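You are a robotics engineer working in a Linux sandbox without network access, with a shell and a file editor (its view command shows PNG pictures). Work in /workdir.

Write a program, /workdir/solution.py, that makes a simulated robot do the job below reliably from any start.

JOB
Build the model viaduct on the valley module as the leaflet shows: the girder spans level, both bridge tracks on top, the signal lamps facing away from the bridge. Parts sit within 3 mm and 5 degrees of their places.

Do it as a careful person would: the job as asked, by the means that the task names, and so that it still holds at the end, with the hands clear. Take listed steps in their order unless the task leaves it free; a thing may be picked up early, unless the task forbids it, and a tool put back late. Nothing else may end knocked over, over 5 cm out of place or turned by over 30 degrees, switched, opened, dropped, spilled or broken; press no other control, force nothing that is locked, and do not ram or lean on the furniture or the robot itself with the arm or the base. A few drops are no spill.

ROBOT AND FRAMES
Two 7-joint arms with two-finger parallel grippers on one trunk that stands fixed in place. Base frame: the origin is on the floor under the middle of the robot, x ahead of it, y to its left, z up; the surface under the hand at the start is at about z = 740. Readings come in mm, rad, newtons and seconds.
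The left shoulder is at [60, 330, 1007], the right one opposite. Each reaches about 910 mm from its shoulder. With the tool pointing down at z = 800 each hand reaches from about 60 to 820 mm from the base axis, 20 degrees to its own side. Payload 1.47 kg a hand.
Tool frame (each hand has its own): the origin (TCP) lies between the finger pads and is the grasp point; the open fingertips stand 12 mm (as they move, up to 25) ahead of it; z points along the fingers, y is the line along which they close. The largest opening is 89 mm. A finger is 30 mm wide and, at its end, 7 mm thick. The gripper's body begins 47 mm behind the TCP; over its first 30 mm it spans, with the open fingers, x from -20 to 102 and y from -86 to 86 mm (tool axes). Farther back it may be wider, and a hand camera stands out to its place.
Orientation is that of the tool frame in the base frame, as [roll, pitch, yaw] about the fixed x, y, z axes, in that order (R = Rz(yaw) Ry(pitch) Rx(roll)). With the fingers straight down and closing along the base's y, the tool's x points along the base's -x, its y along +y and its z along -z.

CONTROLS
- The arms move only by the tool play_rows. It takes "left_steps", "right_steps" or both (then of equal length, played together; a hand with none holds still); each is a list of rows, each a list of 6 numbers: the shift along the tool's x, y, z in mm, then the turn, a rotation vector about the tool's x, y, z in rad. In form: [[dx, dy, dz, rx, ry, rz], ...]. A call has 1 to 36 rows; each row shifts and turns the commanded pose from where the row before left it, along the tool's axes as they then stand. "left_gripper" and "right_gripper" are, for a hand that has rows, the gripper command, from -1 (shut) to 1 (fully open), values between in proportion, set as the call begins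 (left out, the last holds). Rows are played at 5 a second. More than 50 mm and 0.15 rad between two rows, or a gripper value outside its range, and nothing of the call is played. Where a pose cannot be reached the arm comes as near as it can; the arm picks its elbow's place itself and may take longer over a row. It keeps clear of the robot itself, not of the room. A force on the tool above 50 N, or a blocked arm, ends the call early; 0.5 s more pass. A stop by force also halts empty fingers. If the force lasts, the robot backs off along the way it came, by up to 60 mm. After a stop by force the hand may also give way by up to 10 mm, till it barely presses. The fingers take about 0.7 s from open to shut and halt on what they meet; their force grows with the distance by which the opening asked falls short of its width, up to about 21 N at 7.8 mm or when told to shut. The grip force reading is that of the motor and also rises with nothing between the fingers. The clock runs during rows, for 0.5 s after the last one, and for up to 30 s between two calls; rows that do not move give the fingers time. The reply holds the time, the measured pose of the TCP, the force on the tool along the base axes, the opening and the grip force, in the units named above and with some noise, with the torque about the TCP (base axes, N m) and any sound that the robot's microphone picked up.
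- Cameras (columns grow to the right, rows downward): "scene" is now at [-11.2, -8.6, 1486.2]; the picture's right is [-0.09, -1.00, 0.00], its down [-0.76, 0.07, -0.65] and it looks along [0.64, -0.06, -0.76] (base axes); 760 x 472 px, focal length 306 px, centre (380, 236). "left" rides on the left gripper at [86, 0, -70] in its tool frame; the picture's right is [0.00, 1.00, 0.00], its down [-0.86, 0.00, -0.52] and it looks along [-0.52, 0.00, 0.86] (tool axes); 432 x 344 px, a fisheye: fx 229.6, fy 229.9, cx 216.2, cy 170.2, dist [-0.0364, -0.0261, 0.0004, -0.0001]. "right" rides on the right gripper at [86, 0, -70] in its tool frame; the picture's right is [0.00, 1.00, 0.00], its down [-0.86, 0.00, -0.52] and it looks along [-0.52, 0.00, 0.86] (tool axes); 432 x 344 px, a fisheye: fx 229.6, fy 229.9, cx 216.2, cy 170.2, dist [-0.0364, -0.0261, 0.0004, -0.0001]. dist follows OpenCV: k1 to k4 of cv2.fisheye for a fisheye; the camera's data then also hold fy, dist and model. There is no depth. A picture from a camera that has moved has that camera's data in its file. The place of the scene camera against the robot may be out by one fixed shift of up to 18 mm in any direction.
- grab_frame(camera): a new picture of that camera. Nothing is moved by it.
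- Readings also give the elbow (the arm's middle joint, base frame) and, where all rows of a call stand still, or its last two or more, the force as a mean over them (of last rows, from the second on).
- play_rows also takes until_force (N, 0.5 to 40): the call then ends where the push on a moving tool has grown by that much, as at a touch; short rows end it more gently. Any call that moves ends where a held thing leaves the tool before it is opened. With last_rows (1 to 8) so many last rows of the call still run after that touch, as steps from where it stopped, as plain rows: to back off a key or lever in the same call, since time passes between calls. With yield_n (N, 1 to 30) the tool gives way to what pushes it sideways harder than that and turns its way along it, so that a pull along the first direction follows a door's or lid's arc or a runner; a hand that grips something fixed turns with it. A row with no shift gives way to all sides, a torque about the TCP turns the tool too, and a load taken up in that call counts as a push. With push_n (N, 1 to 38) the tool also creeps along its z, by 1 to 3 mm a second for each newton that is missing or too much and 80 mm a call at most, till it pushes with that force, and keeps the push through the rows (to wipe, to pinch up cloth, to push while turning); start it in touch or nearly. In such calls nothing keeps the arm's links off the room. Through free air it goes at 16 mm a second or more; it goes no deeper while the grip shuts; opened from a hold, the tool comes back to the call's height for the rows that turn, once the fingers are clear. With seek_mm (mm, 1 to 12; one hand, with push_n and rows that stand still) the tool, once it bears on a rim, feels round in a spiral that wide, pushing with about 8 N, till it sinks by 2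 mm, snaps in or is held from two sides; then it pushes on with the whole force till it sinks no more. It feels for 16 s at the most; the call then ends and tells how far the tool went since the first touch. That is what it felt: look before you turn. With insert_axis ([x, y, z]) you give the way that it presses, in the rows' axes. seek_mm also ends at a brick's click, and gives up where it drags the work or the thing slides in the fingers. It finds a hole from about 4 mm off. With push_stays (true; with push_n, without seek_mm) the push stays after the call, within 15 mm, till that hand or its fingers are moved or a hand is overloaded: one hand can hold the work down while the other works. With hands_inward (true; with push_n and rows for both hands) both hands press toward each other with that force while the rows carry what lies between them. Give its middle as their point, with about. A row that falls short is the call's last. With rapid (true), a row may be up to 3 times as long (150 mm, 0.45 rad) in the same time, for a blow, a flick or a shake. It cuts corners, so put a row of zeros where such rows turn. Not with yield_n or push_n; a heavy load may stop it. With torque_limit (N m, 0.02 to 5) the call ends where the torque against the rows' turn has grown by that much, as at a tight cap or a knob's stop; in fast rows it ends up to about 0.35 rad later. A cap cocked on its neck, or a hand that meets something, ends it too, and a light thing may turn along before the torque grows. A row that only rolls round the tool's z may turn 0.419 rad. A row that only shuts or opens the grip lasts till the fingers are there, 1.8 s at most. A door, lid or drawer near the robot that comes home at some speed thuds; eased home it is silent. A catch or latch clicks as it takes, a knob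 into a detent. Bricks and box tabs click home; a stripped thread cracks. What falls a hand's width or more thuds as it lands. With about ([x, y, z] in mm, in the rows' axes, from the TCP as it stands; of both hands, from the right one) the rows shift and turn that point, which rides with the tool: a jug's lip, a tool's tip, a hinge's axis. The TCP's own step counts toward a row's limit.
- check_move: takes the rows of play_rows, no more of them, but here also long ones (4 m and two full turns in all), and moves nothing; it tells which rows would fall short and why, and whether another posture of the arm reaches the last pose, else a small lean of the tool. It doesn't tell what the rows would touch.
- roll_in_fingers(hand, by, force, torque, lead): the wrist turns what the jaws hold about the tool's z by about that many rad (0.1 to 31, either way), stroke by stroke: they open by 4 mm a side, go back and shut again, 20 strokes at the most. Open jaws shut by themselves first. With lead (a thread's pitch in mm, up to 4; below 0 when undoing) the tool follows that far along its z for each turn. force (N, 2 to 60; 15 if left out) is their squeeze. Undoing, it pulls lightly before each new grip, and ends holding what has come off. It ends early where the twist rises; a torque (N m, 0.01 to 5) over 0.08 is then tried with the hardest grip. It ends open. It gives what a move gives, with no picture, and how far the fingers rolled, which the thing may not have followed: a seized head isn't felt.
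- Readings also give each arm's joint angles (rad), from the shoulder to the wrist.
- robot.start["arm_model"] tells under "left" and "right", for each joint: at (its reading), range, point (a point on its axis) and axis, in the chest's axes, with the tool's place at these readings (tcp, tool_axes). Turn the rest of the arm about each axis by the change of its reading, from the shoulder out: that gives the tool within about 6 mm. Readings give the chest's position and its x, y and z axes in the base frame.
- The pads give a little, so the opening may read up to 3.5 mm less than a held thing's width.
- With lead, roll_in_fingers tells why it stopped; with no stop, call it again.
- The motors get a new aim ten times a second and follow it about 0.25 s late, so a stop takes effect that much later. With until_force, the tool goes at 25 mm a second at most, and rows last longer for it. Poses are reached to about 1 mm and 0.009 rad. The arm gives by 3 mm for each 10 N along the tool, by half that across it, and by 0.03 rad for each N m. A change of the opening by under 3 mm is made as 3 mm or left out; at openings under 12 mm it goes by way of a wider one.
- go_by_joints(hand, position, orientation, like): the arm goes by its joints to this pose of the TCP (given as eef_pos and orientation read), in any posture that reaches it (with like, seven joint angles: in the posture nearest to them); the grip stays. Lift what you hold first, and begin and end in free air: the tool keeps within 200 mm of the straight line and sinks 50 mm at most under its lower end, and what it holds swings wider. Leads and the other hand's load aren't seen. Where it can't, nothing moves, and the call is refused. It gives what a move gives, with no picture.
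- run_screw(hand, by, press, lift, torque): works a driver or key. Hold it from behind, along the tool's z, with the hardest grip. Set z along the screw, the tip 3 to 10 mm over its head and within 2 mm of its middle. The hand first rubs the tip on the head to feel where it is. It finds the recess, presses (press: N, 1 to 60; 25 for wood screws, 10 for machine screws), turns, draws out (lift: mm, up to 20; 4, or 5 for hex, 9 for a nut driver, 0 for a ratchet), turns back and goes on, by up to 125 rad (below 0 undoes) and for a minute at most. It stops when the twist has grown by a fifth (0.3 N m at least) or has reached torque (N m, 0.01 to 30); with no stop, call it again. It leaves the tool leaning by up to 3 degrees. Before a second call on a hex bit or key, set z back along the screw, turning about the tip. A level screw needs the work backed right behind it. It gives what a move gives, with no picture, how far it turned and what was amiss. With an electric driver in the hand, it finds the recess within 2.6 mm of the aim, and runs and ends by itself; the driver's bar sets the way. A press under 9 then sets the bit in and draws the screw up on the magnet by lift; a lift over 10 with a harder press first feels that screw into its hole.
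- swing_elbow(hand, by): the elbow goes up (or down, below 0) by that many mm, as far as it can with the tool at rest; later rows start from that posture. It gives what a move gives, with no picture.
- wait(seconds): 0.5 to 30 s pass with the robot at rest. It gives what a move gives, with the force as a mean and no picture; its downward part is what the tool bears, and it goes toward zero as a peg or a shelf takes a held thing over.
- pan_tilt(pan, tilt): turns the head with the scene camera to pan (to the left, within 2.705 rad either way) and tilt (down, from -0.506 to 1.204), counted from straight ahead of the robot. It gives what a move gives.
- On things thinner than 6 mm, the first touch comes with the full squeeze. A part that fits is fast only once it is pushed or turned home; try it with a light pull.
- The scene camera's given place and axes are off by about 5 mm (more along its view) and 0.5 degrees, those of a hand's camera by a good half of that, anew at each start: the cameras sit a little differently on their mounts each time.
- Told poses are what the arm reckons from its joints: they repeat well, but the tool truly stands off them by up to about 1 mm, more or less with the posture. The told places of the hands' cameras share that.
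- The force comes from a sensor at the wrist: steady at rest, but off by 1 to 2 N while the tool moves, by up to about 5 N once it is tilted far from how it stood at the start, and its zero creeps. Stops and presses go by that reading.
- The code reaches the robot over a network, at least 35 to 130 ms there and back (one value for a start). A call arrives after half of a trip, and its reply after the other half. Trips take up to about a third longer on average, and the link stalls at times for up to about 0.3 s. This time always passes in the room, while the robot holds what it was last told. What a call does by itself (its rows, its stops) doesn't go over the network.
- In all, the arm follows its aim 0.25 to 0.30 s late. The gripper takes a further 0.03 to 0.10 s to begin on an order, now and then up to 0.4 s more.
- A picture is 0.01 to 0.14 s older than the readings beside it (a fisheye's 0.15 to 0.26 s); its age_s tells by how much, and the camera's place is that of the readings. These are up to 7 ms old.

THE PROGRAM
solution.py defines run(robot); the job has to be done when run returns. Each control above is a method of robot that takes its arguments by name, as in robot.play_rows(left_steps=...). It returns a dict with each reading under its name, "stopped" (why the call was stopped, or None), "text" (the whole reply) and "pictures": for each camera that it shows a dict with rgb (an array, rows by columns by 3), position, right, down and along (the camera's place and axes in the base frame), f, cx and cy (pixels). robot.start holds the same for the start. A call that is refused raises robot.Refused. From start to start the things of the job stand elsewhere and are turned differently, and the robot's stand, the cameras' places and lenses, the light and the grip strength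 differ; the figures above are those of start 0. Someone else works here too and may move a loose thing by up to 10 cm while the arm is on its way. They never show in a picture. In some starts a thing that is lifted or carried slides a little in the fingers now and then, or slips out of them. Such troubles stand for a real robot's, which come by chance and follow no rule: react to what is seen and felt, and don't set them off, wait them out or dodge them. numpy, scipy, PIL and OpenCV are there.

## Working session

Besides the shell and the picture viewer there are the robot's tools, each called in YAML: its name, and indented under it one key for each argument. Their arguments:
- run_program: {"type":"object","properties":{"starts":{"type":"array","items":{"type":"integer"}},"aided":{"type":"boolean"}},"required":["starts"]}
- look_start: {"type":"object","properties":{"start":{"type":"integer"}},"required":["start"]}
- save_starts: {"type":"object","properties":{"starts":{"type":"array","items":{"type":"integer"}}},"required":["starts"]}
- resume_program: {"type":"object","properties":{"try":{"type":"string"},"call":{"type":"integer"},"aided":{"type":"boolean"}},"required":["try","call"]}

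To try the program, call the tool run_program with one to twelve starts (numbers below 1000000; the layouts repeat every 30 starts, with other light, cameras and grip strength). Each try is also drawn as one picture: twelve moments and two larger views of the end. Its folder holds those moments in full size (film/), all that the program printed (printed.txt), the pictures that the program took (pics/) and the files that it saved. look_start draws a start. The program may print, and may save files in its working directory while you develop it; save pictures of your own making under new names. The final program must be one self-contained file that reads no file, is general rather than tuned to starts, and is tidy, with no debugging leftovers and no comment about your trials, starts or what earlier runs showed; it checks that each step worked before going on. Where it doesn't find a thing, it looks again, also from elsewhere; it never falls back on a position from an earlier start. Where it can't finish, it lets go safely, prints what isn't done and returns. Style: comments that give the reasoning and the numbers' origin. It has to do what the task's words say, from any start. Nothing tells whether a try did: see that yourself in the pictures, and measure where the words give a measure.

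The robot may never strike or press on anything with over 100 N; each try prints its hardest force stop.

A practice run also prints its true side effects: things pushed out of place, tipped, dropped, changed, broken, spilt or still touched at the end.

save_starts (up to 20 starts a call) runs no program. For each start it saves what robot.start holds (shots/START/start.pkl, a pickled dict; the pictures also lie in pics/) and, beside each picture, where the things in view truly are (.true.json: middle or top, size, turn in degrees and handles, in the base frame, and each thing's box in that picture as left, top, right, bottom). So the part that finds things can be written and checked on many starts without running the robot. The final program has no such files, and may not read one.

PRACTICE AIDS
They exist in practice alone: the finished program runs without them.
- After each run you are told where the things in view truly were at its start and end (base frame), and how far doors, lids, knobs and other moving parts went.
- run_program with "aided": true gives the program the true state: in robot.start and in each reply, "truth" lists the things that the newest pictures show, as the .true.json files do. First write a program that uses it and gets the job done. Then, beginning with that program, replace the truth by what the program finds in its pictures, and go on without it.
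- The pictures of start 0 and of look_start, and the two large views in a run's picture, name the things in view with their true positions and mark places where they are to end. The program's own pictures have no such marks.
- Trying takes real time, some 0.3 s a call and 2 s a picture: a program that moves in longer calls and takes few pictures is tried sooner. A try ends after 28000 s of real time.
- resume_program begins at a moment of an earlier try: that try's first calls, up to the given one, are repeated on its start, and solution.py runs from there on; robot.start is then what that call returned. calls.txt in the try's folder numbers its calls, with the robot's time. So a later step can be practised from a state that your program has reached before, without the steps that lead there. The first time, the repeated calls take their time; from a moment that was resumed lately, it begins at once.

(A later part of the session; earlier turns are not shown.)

View /workdir/v/a.png

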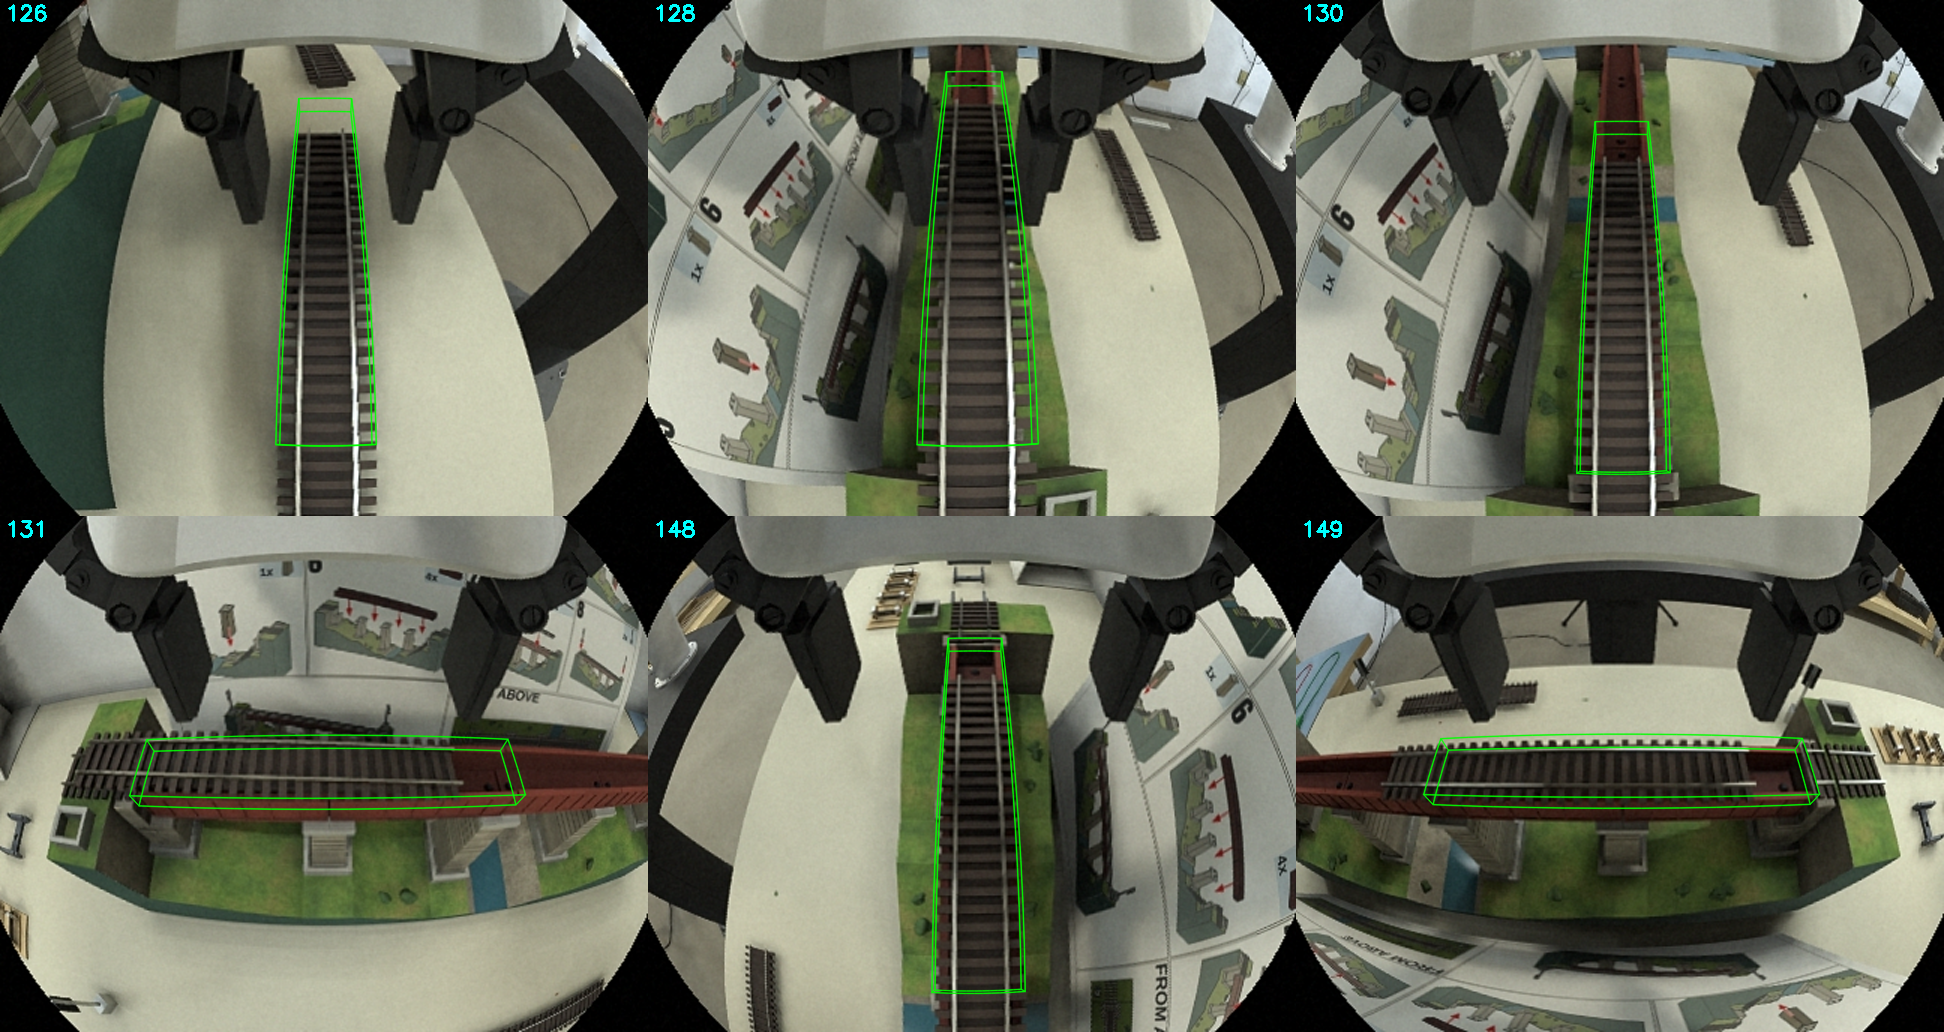

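```bash
cd /workdir && wc -l src/*.py && cat src/f_find.py
```

```text
   200 src/a_geom.py
   212 src/b_shapes.py
   141 src/c_view.py
   116 src/d_room.py
   199 src/e_move.py
   416 src/f_find.py
   250 src/g_plan.py
   222 src/h_look.py
   289 src/i_job.py
  2045 total


# ---------------------------------------------------------------- finding things

def on_table(x, y, degrees):
    return pose((x, y, TABLE)) @ turn_z(degrees)


def stands(where):
    """Whether a pose is upright on the table, as nearly as it can be measured."""
    return where[2, 2] > 0.998 and abs(where[2, 3] - TABLE) < 2


def flat(x):
    """A twist from a shift and a turn on the table."""
    return np.array([x[0], x[1], 0, 0, 0, x[2]])


def find_module(view, around, reach, step):
    """The module's pose near a guess, and its edges' support. It is the one large green thing on the bench."""
    # Walls and bench are near grey, so the picture's median colour stands for that of the light.
    rgb = cv2.GaussianBlur(view.rgb / np.median(view.rgb.reshape(-1, 3), 0), (0, 0), 1.0)
    green = np.clip((rgb[..., 1] - rgb[..., [0, 2]].max(2)) / (rgb[..., 1] + 0.1) / 0.1, 0, 1).astype(np.float32)
    # It is green but for the river, its shore and the banks' inner walls; the table round it is not.
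    points, normals, _, blocks = MODULE.skin(18.0)
    bare = (normals[:, 0] == 0) & ((np.abs(points[:, 1] + 43) < 30) | (normals[:, 1] * points[:, 1] < -190))
    apron = Solid([block((-85, 20), 265, (-1, 0))]).skin(18.0)[0]
    ground = blocks < len(GROUND) - 3
    points, sign = np.r_[points[ground], apron], np.r_[np.where(bare[ground], -1, 1), -np.ones(len(apron))]
    seen = view.sees(apply(around, points), [(MODULE, around)]) & (points[:, 2] >= 0)
    seen &= (points[:, 2] > 0) | (MODULE.distance(points) > 3)
    shifts = np.array([(x, y, 0) for x, y in itertools.product(np.arange(-reach, reach + 1, step), repeat=2)])
    guesses = []
    for turned in (around @ turn_z(degrees) for degrees in np.arange(-7, 8) * step / 4):
        scores = sample(green, view.project(apply(turned, points[seen]) + shifts[:, None])) @ sign[seen]
        guesses.append((scores.max(), shifted(turned, shifts[scores.argmax()])))
    fits = []
    for _, where in sorted(guesses, key=lambda guess: -guess[0])[:3]:
        for reaches in ((6, 4, 3), (3, 2, 1.5)):
            sighting = Sighting(view, MODULE, where, lambda x: inv(view.place) @ nudged(where, flat(x)))
            x, support = fit([sighting], (10, 10, 0.05), reaches)
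            where = nudged(where, flat(x))
        fits.append((where, support))
    return max(fits, key=lambda found: found[1])


def calibrate(views, module, others=()):
    """Fits the module's pose and how each hand's camera truly sits to views of the module from all sides."""
    hands = list(dict.fromkeys(view.hand for view in views))
    # A camera may sit some mm off across its view, more along it, and about 0.3 degrees askew.
    doubt, x = [2, 2, 0.01] + [2, 2, 4, 0.005, 0.005, 0.005] * len(hands), None

    def camera(view, x):
        return nudged(view.told, x[3 + 6 * hands.index(view.hand):])

    for reaches in ((8, 6, 4), (3, 2, 1.5, 1.5)):
        sightings = [Sighting(view, MODULE, module if x is None else nudged(module, flat(x)),
                              lambda x, view=view: inv(camera(view, x)) @ nudged(module, flat(x)), others) for view in views]
        x, support = fit(sightings, doubt, reaches, x)
        for view in views:
            view.place = camera(view, x)
    for hand, correction in zip(hands, x[3:].reshape(-1, 6)):
        hand.correction = correction
    return nudged(module, flat(x)), support


@functools.lru_cache(None)
def shown(shape, up):
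    """A hundred pieces of the edges that views from above show best, when a shape has this side up."""
    eyes = Rotation.align_vectors([up], [Z])[0].apply([(150 * np.cos(a), 150 * np.sin(a), 220) for a in np.arange(8) * np.pi / 4])
    share = np.mean([shape.facing(eye) for eye in eyes], 0) * np.linalg.norm(shape.pieces, axis=1)
    picks = np.searchsorted(np.cumsum(share), spread(100, 1) * share.sum())
    return shape.points[picks], unit(shape.pieces[picks])


def edge_field(view, known):
    """A picture's edges as vectors of twice their angle and up to 1 long, with those of the known solids wiped out."""
    field = -((view.slopes[0] + 1j * view.slopes[1]) ** 2).sum(2)
    field /= np.abs(field) + 500 ** 2       # an edge five times as steep as the grain counts half
    field = np.dstack([field.real, field.imag]).astype(np.float32)
    for solid, where in known:
        edges = Sighting(view, solid, where, lambda _: inv(view.place) @ where, [other for other in known if other[1] is not where])
        ends = [edges.pixels(None, edges.points + edges.pieces * side) for side in (-0.5, 0.5)]
        cv2.polylines(field, np.rint(np.stack(ends, 1)).astype(np.int32), False, 0, 5)
        # Courses of stone and sleepers have many more edges than their shapes list.
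        if solid not in (MODULE, SPAN.shape):
            for corners in view.project(apply(where, solid.blocks)):
                cv2.fillConvexPoly(field, cv2.convexHull(np.rint(corners).astype(np.int32)), 0)
    return field


def peaks(scores, apart, count):
    """The highest cells of a map, more than so many cells apart."""
    found = np.argwhere((scores > 0) & (scores >= cv2.dilate(scores, np.ones((2 * apart + 1,) * 2))))
    return found[np.argsort(-scores[tuple(found.T)])[:count]]


class Evidence:
    """What edges a set of views shows in the space over the table, gathered in a grid in the module's frame.

    A true edge shows at the same cell from all sides and adds up; what only lines up from one side
    cancels. Each cell holds half of a symmetric matrix E, in 60ths: d.E.d tells how well an edge along d fits.
    """

    CELL, CORNER, CELLS = np.array([2.0, 2.0, 4.0]), np.array([-304, -560, 0]), (304, 592, 48)
    I, J = np.triu_indices(3)
    TWICE = np.where(I == J, 1, 2)

    def __init__(self, views, module, known=()):
        """With known solids it leaves out their edges and the bench's."""
        self.module = module
        self.sums = np.zeros((6, self.CELLS[2], *self.CELLS[:2]), np.int8)
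        # The mapping is smooth, so it is worked out for the middles of tiles of 8 by 8 cells, and one tile beyond.
        tiles = np.stack(np.meshgrid(*[np.arange(-4.5, n + 8, 8) for n in self.CELLS[:2]], 0, indexing='ij'), -1)[:, :, 0]
        fields, walls = [edge_field(view, known) for view in views], Solid([*MODULE.blocks[:len(GROUND) - 3], BENCH[1]])
        for layer in range(self.CELLS[2]):
            # One or two views alone prove little, so two that show nothing are counted in.
            points, weights = self.CORNER + (tiles + layer * Z) * self.CELL, np.full(np.array(self.CELLS[:2]) // 8, 2.0)
            totals = np.zeros((6, *self.CELLS[:2]), np.float32)
            for view, field in zip(views, fields):
                at, *moved = [view.project(apply(module, points + step)) for step in (0, X, Y, Z)]
                ways = ((np.array(moved) - at) @ (1, 1j))[:, 1:-1, 1:-1]
                # A view counts in full where it resolves 1.25 mm and not at all beyond 2.5 mm.
                scale = (np.abs(ways) ** 2).sum(0) / 2 + 1e-6
                weight = np.clip(np.sqrt(scale) * 2.5 - 1, 0, 1) * view.covers(at[1:-1, 1:-1], 12)
                if not weight.any():
                    continue
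                weight[weight > 0] *= ~walls.hides(apply(inv(module), view.place[:3, 3]), points[1:-1, 1:-1][weight > 0], -8)
                edges = cv2.split(cv2.remap(field, cv2.resize(at.astype(np.float32), None, fx=8, fy=8)[8:-8, 8:-8], None, cv2.INTER_LINEAR))
                for total, factor in zip(totals, (ways[self.I] * ways[self.J] * weight / scale).astype(np.complex64)):
                    for edge, share in zip(edges, (factor.real, factor.imag)):
                        cv2.accumulateProduct(edge, share.repeat(8, 0).repeat(8, 1), total)
                weights = weights + weight
            totals /= weights.repeat(8, 0).repeat(8, 1)
            # The bench's edges and seams run right across the table, and look like a signal's mast anywhere along them.
            for axis in (0, 1) if known else ():
                cells = np.arange(*(TABLE_TOP[axis] - self.CORNER[axis]) // 2, 5)
                through = np.median(totals.take(cells, 1 + axis), 1 + axis, keepdims=True)
                totals -= totals.clip(np.minimum(through, 0), np.maximum(through, 0))
            self.sums[:, layer] = np.rint(60 * totals)

    def within(self, focus, corner, size):
        """Which cells of a level map lie within 160 mm of a focus; with no focus, all do."""
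        points = np.stack(np.meshgrid(*map(np.arange, size), 0, indexing='ij'), -1)[:, :, 0] * self.CELL + corner
        return True if focus is None else np.linalg.norm((apply(self.module, points) - focus)[..., :2], axis=-1) < 160

    def factors(self, ways):
        """What a cell's six numbers count for edges along these ways. From above, an upright edge shows 0.4 more faintly."""
        return (ways[..., self.I] * ways[..., self.J] * self.TWICE / (1 - 0.4 * ways[..., 2:] ** 2)).astype(np.float32)

    def scores(self, kind, attitude, low, size):
        """How well the edges bear out a part turned so, with its middle in each cell of a box that begins at a point."""
        points, ways = shown(kind.rough, tuple(np.rint(4 * attitude[2, :3]) / 4))
        cells = np.rint((apply(attitude, points - kind.middle) + low - self.CORNER) / self.CELL).astype(int)
        rows, columns, layers = size
        score = np.zeros((layers, rows, columns), np.float32)
        for (i, j, k), factors in zip(cells.clip(0, np.subtract(self.CELLS, size)), self.factors(ways @ attitude[:3, :3].T)):
            for channel in np.flatnonzero(np.abs(factors) > 0.05):
                score += factors[channel] * self.sums[channel, k:k + layers, i:i + rows, j:j + columns]
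        return score.transpose(1, 2, 0)

    def resting(self, kind, rest, count, focus=None):
        """The poses in which the edges best bear out a part that rests so on the table."""
        corners, whole = apply(rest, kind.corners - kind.middle), 360 / (len(kind.turns) if abs(rest[2, 2]) > 0.9 else 1)
        low, size = np.r_[TABLE_TOP[:, 0], -corners[:, 2].min()], (*np.diff(TABLE_TOP)[:, 0] // 2, 1)
        # From one turn to the next no corner moves by more than 3 mm.
        turns = np.linspace(0, whole, int(np.radians(whole) * np.linalg.norm(corners[:, :2], axis=1).max() / 3) + 1, endpoint=False)
        best, best_turn = np.zeros((2, *size[:2]))
        for degrees in turns:
            scores = self.scores(kind, turn_z(degrees) @ rest, low, size)[..., 0]
            best, best_turn = np.maximum(best, scores), np.where(scores > best, degrees, best_turn)
        return [self.module @ pose(low + (i, j, 0) * self.CELL) @ turn_z(best_turn[i, j]) @ rest @ pose(-kind.middle)
                for i, j in peaks(best * self.within(focus, low, size[:2]), 4, count)]

    def heaps(self, relief, count, focus):
        """The places with the most edges within 40 mm over the known surfaces: each with its middle and its strongest cells."""
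        x, y, z = [corner + cell * np.arange(n) for corner, cell, n in zip(self.CORNER, self.CELL, self.CELLS)]
        ground = relief.heights(np.stack(np.meshgrid(x, y, indexing='ij'), -1))
        inside = [(a > low + 6) & (a < high - 10) for a, (low, high) in zip((x, y), TABLE_TOP)]
        strength = np.einsum('c,czxy,czxy->zxy', self.TWICE.astype(np.float32), self.sums, self.sums)
        strength *= strength
        strength *= (z[:, None, None] > ground + 2) & (z[:, None, None] < ground + 40)
        strength *= np.outer(*inside) & self.within(focus, self.CORNER, self.CELLS[:2])
        found = []
        for i, j in peaks(cv2.blur(strength.sum(0), (15, 15)), 9, count):
            near = np.s_[..., i - 20:i + 21, j - 20:j + 21]
            strongest = np.argsort(-strength[near], axis=None)[:400]
            found.append((np.array([x[i], y[j], np.median(z[strongest // 41 ** 2])]), self.sums[near].reshape(6, -1)[:, strongest]))
        return found

    def frames(self, cells, count):
        """The sets of three square axes along which some cells' edges run best; all parts' edges run so."""
        frames, found = Rotation.random(5000, random_state=1).as_matrix(), []
        scores = ((self.factors(frames.transpose(0, 2, 1)) @ cells).max(1).clip(0) ** 4).sum(1)
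        for _ in range(count):
            found.append(pose_along((0, 0, 0), frames[scores.argmax()].T))
            scores[np.abs(frames.transpose(0, 2, 1) @ found[-1][:3, :3]).max(1).min(1) > np.cos(np.radians(16))] = -1
        return found

    def best_near(self, kind, attitude, middle, reach):
        """The best score of a part turned so with its middle within reach of a point, and its pose in the module's frame."""
        half = np.ceil(reach / self.CELL).astype(int)
        low = np.maximum(middle - half * self.CELL, (*TABLE_TOP[:, 0], 4))
        scores = self.scores(kind, attitude, low, 2 * half + 1)
        return scores.max(), pose(low + np.unravel_index(scores.argmax(), scores.shape) * self.CELL) @ attitude

    def lying(self, kind, heap, count):
        """The poses of any attitude at a heap of edges that these bear out best."""
        middle, cells = heap
        turns = [pose(turn=turn) for turn in Rotation.create_group('O').as_rotvec()]
        turns = [turn for turn in turns if len(kind.turns) == 1 or turn[:3, 0].sum() > 0]
        reach = np.array([0.6 * (kind.high - kind.middle).max() + 12] * 2 + [20])
        attitudes = [frame @ turn for frame in self.frames(cells, 3) for turn in turns]
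        tries = [self.best_near(kind, attitude, middle, reach) for attitude in attitudes if kind.overturns or attitude[2, 2] > -0.75]
        found = []
        for best in sorted(tries, key=lambda found: -found[0])[:count]:
            for angle in (0.14, 0.14, 0.07, 0.07, 0.035):
                attitude = shifted(best[1], -best[1][:3, 3])
                best = max([best] + [self.best_near(kind, attitude @ pose(turn=turn), best[1][:3, 3], 4) for turn in np.r_[np.eye(3), -np.eye(3)] * angle],
                           key=lambda found: found[0])
            found.append((best[0], self.module @ best[1] @ pose(-kind.middle)))
        return found


# How far a part may be from a guess, along and about its own axes. Upright on the table it can't
# sink or tilt, but the told poses err a little.
STANDING, ANYHOW = np.array([3, 3, 0.3, 0.002, 0.002, 0.1]), np.array([3, 3, 3, 0.08, 0.08, 0.08])
SURE = 0.62     # support: a right pose seen from close by has 0.7 to 0.9, a wrong one under 0.6


def refine(kind, guess, views, others, doubt, reaches=(4, 3, 2, 1.5)):
    """Lays a part on its edges in the views. Gives its pose and their support."""
    frame, local, x = guess @ pose(kind.middle), pose(-kind.middle), np.zeros(6)
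    for some in (reaches[:-2], reaches[-2:]):
        sightings = [Sighting(view, kind.shape, nudged(frame, x) @ local,
                              lambda x, back=inv(view.place) @ frame: nudged(back, x) @ local, others) for view in views]
        x, support = fit(sightings, doubt, some, x)
    return nudged(frame, x) @ local, support


def measure(kind, guess, views, others, doubt):
    """Like refine, but rails, sleepers and courses of stone also fit one row off: so it hops on by 4 mm while that fits better."""
    half, best = kind.high - kind.middle, refine(kind, guess, views, others, doubt)
    sizes = np.r_[4, 4, 4, 4 / np.sqrt(half @ half - half ** 2)]
    hops = [pose(kind.middle) @ nudged(np.eye(4), hop * sign) @ pose(-kind.middle) for hop in np.diag(sizes)[doubt > sizes / 5] for sign in (1, -1)]
    for _ in range(3):
        better = max((refine(kind, best[0] @ hop, views, others, doubt) for hop in hops), key=lambda found: found[1])
        if better[1] < best[1] + 0.015:
            break
        best = better
    return best


def overlap(kind, where, solids):
    """How deep a part would lie in the solids."""
    return max(-solid.distance(apply(inv(place) @ where, kind.skin[0][::9])).min() for solid, place in solids)


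def height_of(cloud, where):
    return apply(where, cloud)[:, 2].min() - TABLE


def nearest_views(views, point, others):
    return sorted((view for view in views if view.sees(point[None], others)[0]),
                  key=lambda view: np.linalg.norm(view.place[:3, 3] - point))[:5]


Find = collections.namedtuple('Find', 'support kind where')


def clash(a, b):
    """Whether two finds take up the same room."""
    middles = [apply(find.where, find.kind.middle) for find in (a, b)]
    return np.linalg.norm(middles[0] - middles[1]) < 11 or max(overlap(p.kind, p.where, [(q.kind.hull, q.where)]) for p, q in ((a, b), (b, a))) > 3.5


def best_of(finds, wanted):
    """One kind fits some edges of another, but the true kind has the better support and takes the place."""
    found, left = [], collections.Counter(wanted)
    for find in sorted(finds, key=lambda find: -find.support):
        if left[find.kind] and find.support > 0.47 and not any(clash(find, other) for other in found):
            found.append(find)
            left[find.kind] -= 1
    return found


def tested(kind, guess, views, others, doubt):
    """The finds that come of a guess and of its lookalikes, if some views show it and it doesn't lie inside something."""
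    near, finds = nearest_views(views, apply(guess, kind.middle), others), []
    if len(near) < 2 or overlap(kind, guess, others) > 8:
        return []
    for turned in (guess @ turn for turn in kind.lookalikes if kind.overturns or (guess @ turn)[2, 2] > -0.75):
        where, support = refine(kind, turned, near, others, doubt)
        if 0.4 < support < 0.75:
            where, support = measure(kind, where, near, others, doubt)
        if overlap(kind, where, others) < 4 and height_of(kind.corners, where) > -4:
            # Upside down, a span shows only edges that it also has when upright; so it has to fit much better that way.
            finds.append(Find(support - 0.12 * (where[2, 2] < -0.75), kind, where))
    return finds


def shaken(kind, guess, views, others):
    """The three poses that fit best out of 300 strewn within about 12 mm of a guess."""
    frame, local, half = guess @ pose(kind.middle), pose(-kind.middle), kind.high - kind.middle
    sightings = [Sighting(view, kind.shape, guess, lambda x, back=inv(view.place) @ frame: nudged(back, x) @ local, others)
                 for view in nearest_views(views, frame[:3, 3], others)[:3]]
    doubt = np.r_[6, 6, 4, np.minimum(0.2, 6 / np.sqrt(half @ half - half ** 2))]
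    starts = np.random.default_rng(len(views)).normal(size=(300, 6)) * doubt
    tries = sorted((fit(sightings, doubt, (3, 2), start) for start in starts), key=lambda found: -found[1])
    return [nudged(frame, x) @ local for x, _ in tries[:3]]


def search(views, module, wanted, others, seats, traces):
    """Finds as many parts of each kind as are wanted. Gives the finds, and places that may hold more.

    Most parts stand on the table. If some are not plainly there, it tries the other ways to lie on
    the table, the empty seats, and any attitude at places with edges that nothing known explains:
    first round the traces, where such parts last were, as the other kits' edges crowd out faint ones.
    Last it tries all round those seats and round what fits only so-so.
    """
    def unsettled():
        sure = [find for find in best_of(finds, wanted) if find.support > SURE]
        return wanted - collections.Counter(find.kind for find in sure), others + [(find.kind.shape, find.where) for find in sure]

    evidence, finds, places, foci, left_out = Evidence(views, module), [], [], [], 0
    for kind, count in wanted.items():
        for guess in evidence.resting(kind, UPRIGHT[0], count + 7):
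            finds += tested(kind, guess, views, others, STANDING)
    for sought, focus in [*traces, (None, None)]:
        missing, known = unsettled()
        if not missing:
            break
        if sought:
            still_there = [apply(where, sought.middle) for shape, where in known if shape is sought.shape]
            if not missing[sought] or any(np.linalg.norm(focus - point) < 30 for point in still_there + foci):
                continue
            foci.append(focus)
        if left_out != len(known):
            evidence, left_out = Evidence(views, module, known), len(known)
        relief = Relief(module, [*known, (Solid(TALL_THINGS), module)])
        heaps = evidence.heaps(relief, 7 if sought else 18, focus)
        places += [apply(module, middle) for middle, _ in heaps]
        for kind in missing:
            guesses = sorted((guess for heap in heaps for guess in evidence.lying(kind, heap, 3)), key=lambda guess: -guess[0])
            # A part lies on something; the edges of other things also line up in mid-air.
            guesses = [guess for _, guess in guesses if relief.room(kind.cloud, guess, floor=6)[0] < 6][:10 * missing[kind]]
            guesses += [guess for rest in sum(kind.rests, []) for guess in evidence.resting(kind, rest, 6, focus)]
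            for guess in guesses + [seat for other, seat in seats if other is kind]:
                finds += tested(kind, guess, views, known, ANYHOW)
    missing, known = unsettled()
    weak = [(find.kind, find.where) for find in best_of([find for find in finds if find.support <= SURE], missing + missing)]
    for kind, around in weak + [(kind, shifted(seat, (0, 0, 5))) for kind, seat in seats if missing[kind]]:
        for guess in shaken(kind, around, views, known):
            finds += tested(kind, guess, views, known, ANYHOW)
    return best_of(finds, wanted), places


def looks_of(kind, where, view):
    """Points over what a view shows of a part, and the pattern there."""
    points, normals = kind.skin
    points = points[(unit(apply(inv(where), view.place[:3, 3]) - points) * normals).sum(1) > 0.2]
    points = points[view.sees(apply(where, points), [(kind.shape, where)])]
    return points, sample(view.detail, view.project(apply(where, points)))


def likeness(looks, where, view):
    """How well a part at a pose shows the pattern that it showed before: a correlation, 1 at best."""
    points, before = looks
    now = sample(view.detail, view.project(apply(where, points))) if len(points) else before
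    return before @ now / (np.linalg.norm(before) * np.linalg.norm(now) + 1)


def find_in_hand(kind, hold, looks, view, others):
    """A held part's pose in the tool's frame, its support, and whether it has plainly slid from `hold`.

    The pads fix it across the grip, but it may sink some mm and shift or swing along them. Each
    fit is weighed by its support, worth about 60 independent edges, against how far it strays.
    Parallel edges also fit one row off, but then the part doesn't look as it did a moment ago.
    """
    across = view.tool[:3, 1]
    along = unit(np.cross(across, -Z))
    pads = pose_along(apply(view.tool, (0, 0, 10)), [along, across, np.cross(along, across)])
    local, tries = inv(pads) @ view.tool @ hold, []
    sighting = Sighting(view, kind.shape, view.tool @ hold, None, others)
    twist = 0.03 if kind is SIGNAL else 0.01        # the pads can't square up the thin edges of a signal's head
    # Each way it may have slid: how far it sank, the doubts along, down and in the swing, and how unlikely that is.
    slides = [(0, 1.2, 0.5, 0.012, 0), (2.5, 2.2, 1.8, 0.05, 2.5), (8, 3, 2.2, 0.07, 5), (14, 4, 2.2, 0.15, 8), (20, 4, 2.2, 0.2, 9)]
    for sunk, *doubts, unlikely in slides if looks else slides[:1]:
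        frame, doubt = pads @ pose((0, 0, sunk)), np.array([doubts[0], 0.7, doubts[1], 0.01, doubts[2], twist])
        sighting.relative = lambda x, back=inv(view.place) @ frame: nudged(back, x) @ local
        starts = itertools.product((-1, 0, 1), [0], (-0.5, 1), [0], (-1.7, -0.85, 0, 0.85, 1.7), [0]) if sunk else [0]
        for start in starts:
            x, support = fit([sighting], doubt, (3, 2, 1.5, 1.5), doubt * start)
            where = nudged(frame, x) @ local
            score = 60 * support - unlikely - ((x / doubt) ** 2).sum() / 2 + (20 * likeness(looks, where, view) if looks else 0)
            tries.append((score, inv(view.tool) @ where, support, sunk > 0))
        best = max(tries, key=lambda found: found[0])[1:]
        if sunk > 5 and best[1] > SURE:
            break
    return best


def site_shift(view, seat, solids):
    """Where the things round a seat appear against where they are reckoned to be.

    The arm's small errors move the camera with them, so what is seen in one picture with the held
    part is a better guide than the reckoning. They come to about 0.7 mm, but in some postures to 2 mm,
    which is 5 px from close by; so edges are sought both near and that far, and the better fit is taken.
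    """
    frame, sightings = pose(seat[:3, 3]), []
    for shape, where in solids:
        near = np.linalg.norm(apply(where, shape.points) - seat[:3, 3], axis=1) < 110
        sightings.append(Sighting(view, shape, where, lambda x, where=where: inv(view.place) @ nudged(frame, x) @ inv(frame) @ where,
                                  [other for other in solids if other[1] is not where], near))
    fits = [fit(sightings, (0.7, 0.7, 0.5, 1e-4, 1e-4, 0.002), reaches) for reaches in ((3, 2, 1.5), (5, 4, 3, 2, 1.5))]
    return nudged(frame, max(fits, key=lambda found: found[1])[0]) @ inv(frame)
```

```bash
cd /workdir && cat src/h_look.py
```

```text
# ---------------------------------------------------------------- keeping track of where things are

# Where the left hand's camera stands for a survey, in the module's frame, and which way it looks; the
# right hand's views are their mirror images. Together they show every part of the table from several sides.
SURVEY = [((-260, 60, 250), 0), ((-250, 290, 250), 0), ((-60, 320, 250), 0), ((-75, 60, 215), 0), ((-130, 10, 250), 90),
          ((0, 0, 220), 90), ((-10, 190, 270), 90), ((-110, 430, 250), 270), ((20, 410, 250), 270), ((0, 130, 220), 270)]


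class Watcher(Mover):
    def __init__(self, robot):
        super().__init__(robot)
        self.module = None
        self.parts = []         # those that lie at known places
        self.traces = []        # each part's kind and place before the last move, and the older ones of missing parts
        self.failures = []      # the tool's poses and openings with which taking or dragging a part failed
        self.doubted = []       # places at which a part once seemed to be gone; they are not doubted twice
        self.unfound = None     # the parts that the last survey left missing
        self.stale = True       # whether the table has to be surveyed before the next move

    def solids(self, but=None):
        return [(MODULE, self.module), *[(part.kind.shape, part.where) for part in self.parts if part is not but]]

    def built(self, but=None):
        return [(MODULE, self.module), *[(part.kind.shape, part.where) for part in self.parts
                                         if part.step is not None and part is not but]]

    def seat_of(self, step):
        _, at, degrees = STEPS[step]
        return self.module @ pose(at) @ turn_z(degrees)

    def enter(self, part, where):
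        """Takes a measured pose for a part's place, and tells from it whether the part is built in or stands on the table."""
        kind, part.step = part.kind, None
        for step, degrees in itertools.product(range(len(STEPS)), kind.turns):
            seat = self.seat_of(step) @ turn_z(degrees)
            shift, turn = gap(seat @ pose(kind.middle), where @ pose(kind.middle))
            # The job allows 3 mm and 5 degrees. Sockets, pins and girders hold a part that is down within 3 degrees,
            # which is finer than it can be measured on a signal; an end that has caught stands 4.5 mm high or more.
            ends = apply(where, [(x, 0, 0) for x in (kind.low[0], kind.high[0])])[:, 2] - seat[2, 3]
            if STEPS[step][0] is kind and shift < 2.8 and turn < 15 and where[2, 2] > np.cos(np.radians(4.5)) and ends.max() < 2.2:
                part.where, part.step = seat, step
                return
        if stands(where):
            where = on_table(*where[:2, 3], np.degrees(np.arctan2(where[1, 0], where[0, 0])))
        height = height_of(kind.corners, where)
        part.where = shifted(where, (0, 0, -height * (height < 1.5)))

    def viewpoint(self, hand, camera, heading):
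        """A pose with the fingers down and the camera at a place, facing about the heading; None if there is none in easy reach."""
        poses = [camera @ pose((0, 0, higher)) @ turn_z(heading + more * hand.side) @ DOWN @ pose(-MOUNT[:3, 3])
                 for higher in (0, 40, 80) for more in (0, 15, -15, 30, -30, 45)]
        joints = hand.inverse(poses)
        good = (joints[:, 2] == 0) & (joints[:, 6] < 2.2) & (self.relief.room(gripper_cloud(89), poses) >= 8)
        return poses[good.argmax()] if good.any() else None

    def views_round(self, point, above, count, views=(), but=None):
        """Adds close pictures of a place to those given till there are so many, from sides as far apart as can be reached."""
        views, others, options = list(views), self.solids(but), []
        for hand, heading in itertools.product(self.hands, range(0, 360, 30)):
            poses = [pose(point + (0, 0, above + up)) @ turn_z(heading) @ pose((-back, 0, 0)) @ DOWN
                     for up, back in ((0, -10), (35, 0), (10, 55), (70, 0), (45, 70), (110, 0), (60, 130))]
            for rank, (tool, joints) in enumerate(zip(poses, hand.inverse(poses))):
                if (joints[2] == 0 and self.relief.room(gripper_cloud(89), tool, floor=20)[0] >= 10 and not any(
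                        solid.hides(apply(inv(place) @ tool, MOUNT[:3, 3]), apply(inv(place), [point]), -1)[0] for solid, place in others)):
                    options.append((hand, tool, joints, rank))
                    break

        def worth(option):
            hand, tool, joints, rank = option
            apart = min([gap(view.tool, tool)[1] for view in views] + [90 if count < 3 else 180])
            return apart - 6 * rank - 30 * hand.parked - 3 * np.abs(joints - self.read(hand, 'joint angles')).max()

        while len(views) < count and options:
            hand, tool, _, _ = options.pop(max(range(len(options)), key=lambda i: worth(options[i])))
            for view in self.look_from(hand, tool):
                # The arm's small errors move its camera; what stands fast round the place shows by how much.
                view.place = inv(site_shift(view, pose(point), self.built(but))) @ view.place
                views.append(view)
        return views

    def examine(self, part, least):
        """Measures a part's pose from close by, and gives the pictures. With less than the least support it counts as lost."""
        self.relief = relief_of(self.module, self.parts)
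        above = apply(part.where, part.kind.corners)[:, 2].max() - part.middle[2] + 45
        views, guess, step = [], part.where, part.step
        for count, enough in ((2, SURE), (4, least)):
            views = self.views_round(apply(guess, part.kind.middle), above, count, views, part)
            where, support = measure(part.kind, guess, views, self.solids(but=part), ANYHOW)
            # A fallen part, and a span most of all, is easily taken for one turned the other way.
            if where[2, 2] < 0.9 or (part.kind.overturns and support < SURE):
                for find in tested(part.kind, where, views, self.solids(but=part), ANYHOW):
                    if find.support > support + 0.04:
                        note('flipped', support, find.support)
                        support, _, where = find
            D = inv(guess @ pose(part.kind.middle)) @ where @ pose(part.kind.middle)
            note('left', D[:3, 3], np.degrees(turn_of(D)), support)
            self.enter(part, where)
            # One that still seems to sit where it was built in needs less proof: another may lie on it.
            if len(views) > 1 and support > enough - 0.08 * (step is not None and part.step == step):
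                return views
        self.parts.remove(part)
        return views

    def locate_module(self):
        """Finds the module from the head, then closely from a hand above it."""
        for hand in self.hands:
            self.travel(hand, hand.parking)
        for (pan, tilt), hand in zip(((-0.1, 0.88), (0.15, 0.8), (-0.35, 0.95), (-0.1, 0.7)), self.hands[::-1] * 2):
            self.call('pan_tilt', pan=pan, tilt=tilt)
            self.call('wait', seconds=0.5)
            scene = View(self.robot.grab_frame(camera='scene')['pictures']['scene'])
            rough, support = find_module(scene, on_table(600, 0, 0), 250, 10)
            self.relief = relief_of(rough, self.parts)
            if support < 0.5 or (where := self.viewpoint(hand, rough @ pose((-206, 0, 330)), 0)) is None:
                continue
            self.travel(hand, where)
            view = self.look(hand)
            module, support = calibrate([view], find_module(view, rough, 40, 4)[0])
            note('module', module[:2, 3], turn_of(module)[2], support)
            if support > 0.65:
                return module
            self.travel(hand, hand.parking)
        raise Trouble('the valley module was not found')

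    def overview(self):
        """Pictures of the whole table from both hands; they also fix the module's pose and the cameras' own errors."""
        if self.module is None:
            self.module = self.locate_module()
        # Until the parts are found, one may stand anywhere on the table.
        self.relief = Relief(self.module, [*self.solids(), (Solid([*BENCH, block(215, 430, (0, 102))]), self.module)])
        views = []
        for hand, ((x, y, z), heading) in itertools.product(self.hands, SURVEY):
            if (where := self.viewpoint(hand, self.module @ pose((x, y * hand.side, z)), heading * hand.side)) is not None:
                views += self.look_from(hand, where)
        self.module, support = calibrate(views, self.module, self.solids()[1:])
        note('survey', len(views), self.module[:2, 3], turn_of(self.module)[2], support)
        if support < 0.6:
            self.module = None
            raise Trouble('the module is no longer where it was')
        return views

    def check_built(self, views):
        """Makes sure that what was built in still sits right; what the views leave in doubt is looked at closely."""
        for part in sorted((part for part in self.parts if part.step is not None), key=lambda part: -part.step):
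            others, step = self.solids(but=part), part.step
            # A covered part shows too few edges to be measured; had it moved, what rests on it would not sit right.
            if lying_over(part.kind, part.where, [other for other in self.parts if other.step is not None and other.step > step]):
                continue
            where, support = refine(part.kind, part.where, nearest_views(views, part.middle, others[:1]), others, ANYHOW / 2)
            self.enter(part, where)
            note('built', part.kind.name, gap(self.seat_of(step), where), support, part.step == step)
            if part.step != step or support < 0.5:
                part.where, part.step = self.seat_of(step), step
                views += self.examine(part, 0.54)

    def open_steps(self):
        return sorted(set(range(len(STEPS))) - {part.step for part in self.parts})

    def missing(self):
        return collections.Counter(kind for kind, _, _ in STEPS) - collections.Counter(part.kind for part in self.parts)

    def find_missing(self, views, least):
        """Searches the views for the missing parts and measures the doubtful ones. Gives places that may hold more."""
        # A part falls into a seat only from above it, which is once what it rests on is there.
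        steps = self.open_steps()
        seats = [(STEPS[step][0], self.seat_of(step)) for step in steps if step < 5 or step > 10 or steps[0] >= (5 if step < 9 else 9)]
        finds, places = search(views, self.module, self.missing(), self.solids(), seats, self.last_held + self.traces)
        found = [Part(find.kind, find.where) for find in finds]
        self.parts += found
        for part, find in zip(found, finds):
            note('found', find.kind.name, find.support, find.where[:3, 3], find.where[2, :3])
            if find.support < SURE or not stands(find.where):
                views += self.examine(part, least)
        return places

    def survey(self):
        """Finds the loose parts and checks those built in. While any is missing, it looks closely at likely places."""
        self.parts = [part for part in self.parts if part.step is not None]
        views, visited = self.overview(), []
        for part in self.parts:
            part.where = self.seat_of(part.step)
        # A part that fits only so-so is taken for found once a search with close views has nothing better.
        for least in (SURE, 0.58, 0.55, 0.53):
            places = self.find_missing(views, least) if self.missing() else []
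            if least == SURE:
                self.check_built(views)
            self.relief = relief_of(self.module, self.parts)
            fresh = (place for place in places if all(np.linalg.norm(place - other) > 50 for other in visited))
            for place in itertools.islice(fresh, 3 if self.missing() else 0):
                note('place', place)
                visited.append(place)
                views += self.views_round(place, 105, 3)
        # What is still missing may lie under another part; it is sought again when its step comes.
        self.stale, self.unfound = False, self.missing()

    def confirm(self, part, view):
        """Whether a part still shows where it is thought to be; if it stands on the table, its pose is made more exact."""
        where, support = refine(part.kind, part.where, [view], self.solids(but=part), STANDING / 2, (3, 2, 1.5))
        note('confirm', part.kind.name, gap(part.where, where), support)
        if support > 0.5 and stands(part.where):
            part.where = where
        return support > 0.38

    def check_neighbours(self, view, around):
        """Makes sure that the loose parts near a place haven't been moved, as far as the view shows them."""
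        for part in self.parts:
            if (part.step is not None or np.linalg.norm(part.where[:2, 3] - around[:2, 3]) > 180
                    or any(np.linalg.norm(part.middle - place) < 3 for place in self.doubted)):
                continue
            shape = part.kind.shape
            sighting = Sighting(view, shape, part.where, lambda x: inv(view.place) @ shifted(part.where, (*x, 0)), self.solids(but=part))
            # Most edges of a track's sleepers are hidden from any side.
            if len(sighting.points) > (0.12 if part.kind is TRACK else 0.3) * len(shape.points):
                support = fit([sighting], (1, 1), (2, 1.5))[1]
                note('near', part.kind.name, support)
                if support < 0.38:
                    self.stale = True
                    self.doubted.append(part.middle)
                    view.hand.balks.append(part.middle)
                    raise Trouble(f'the {part.kind.name} has been moved')
```

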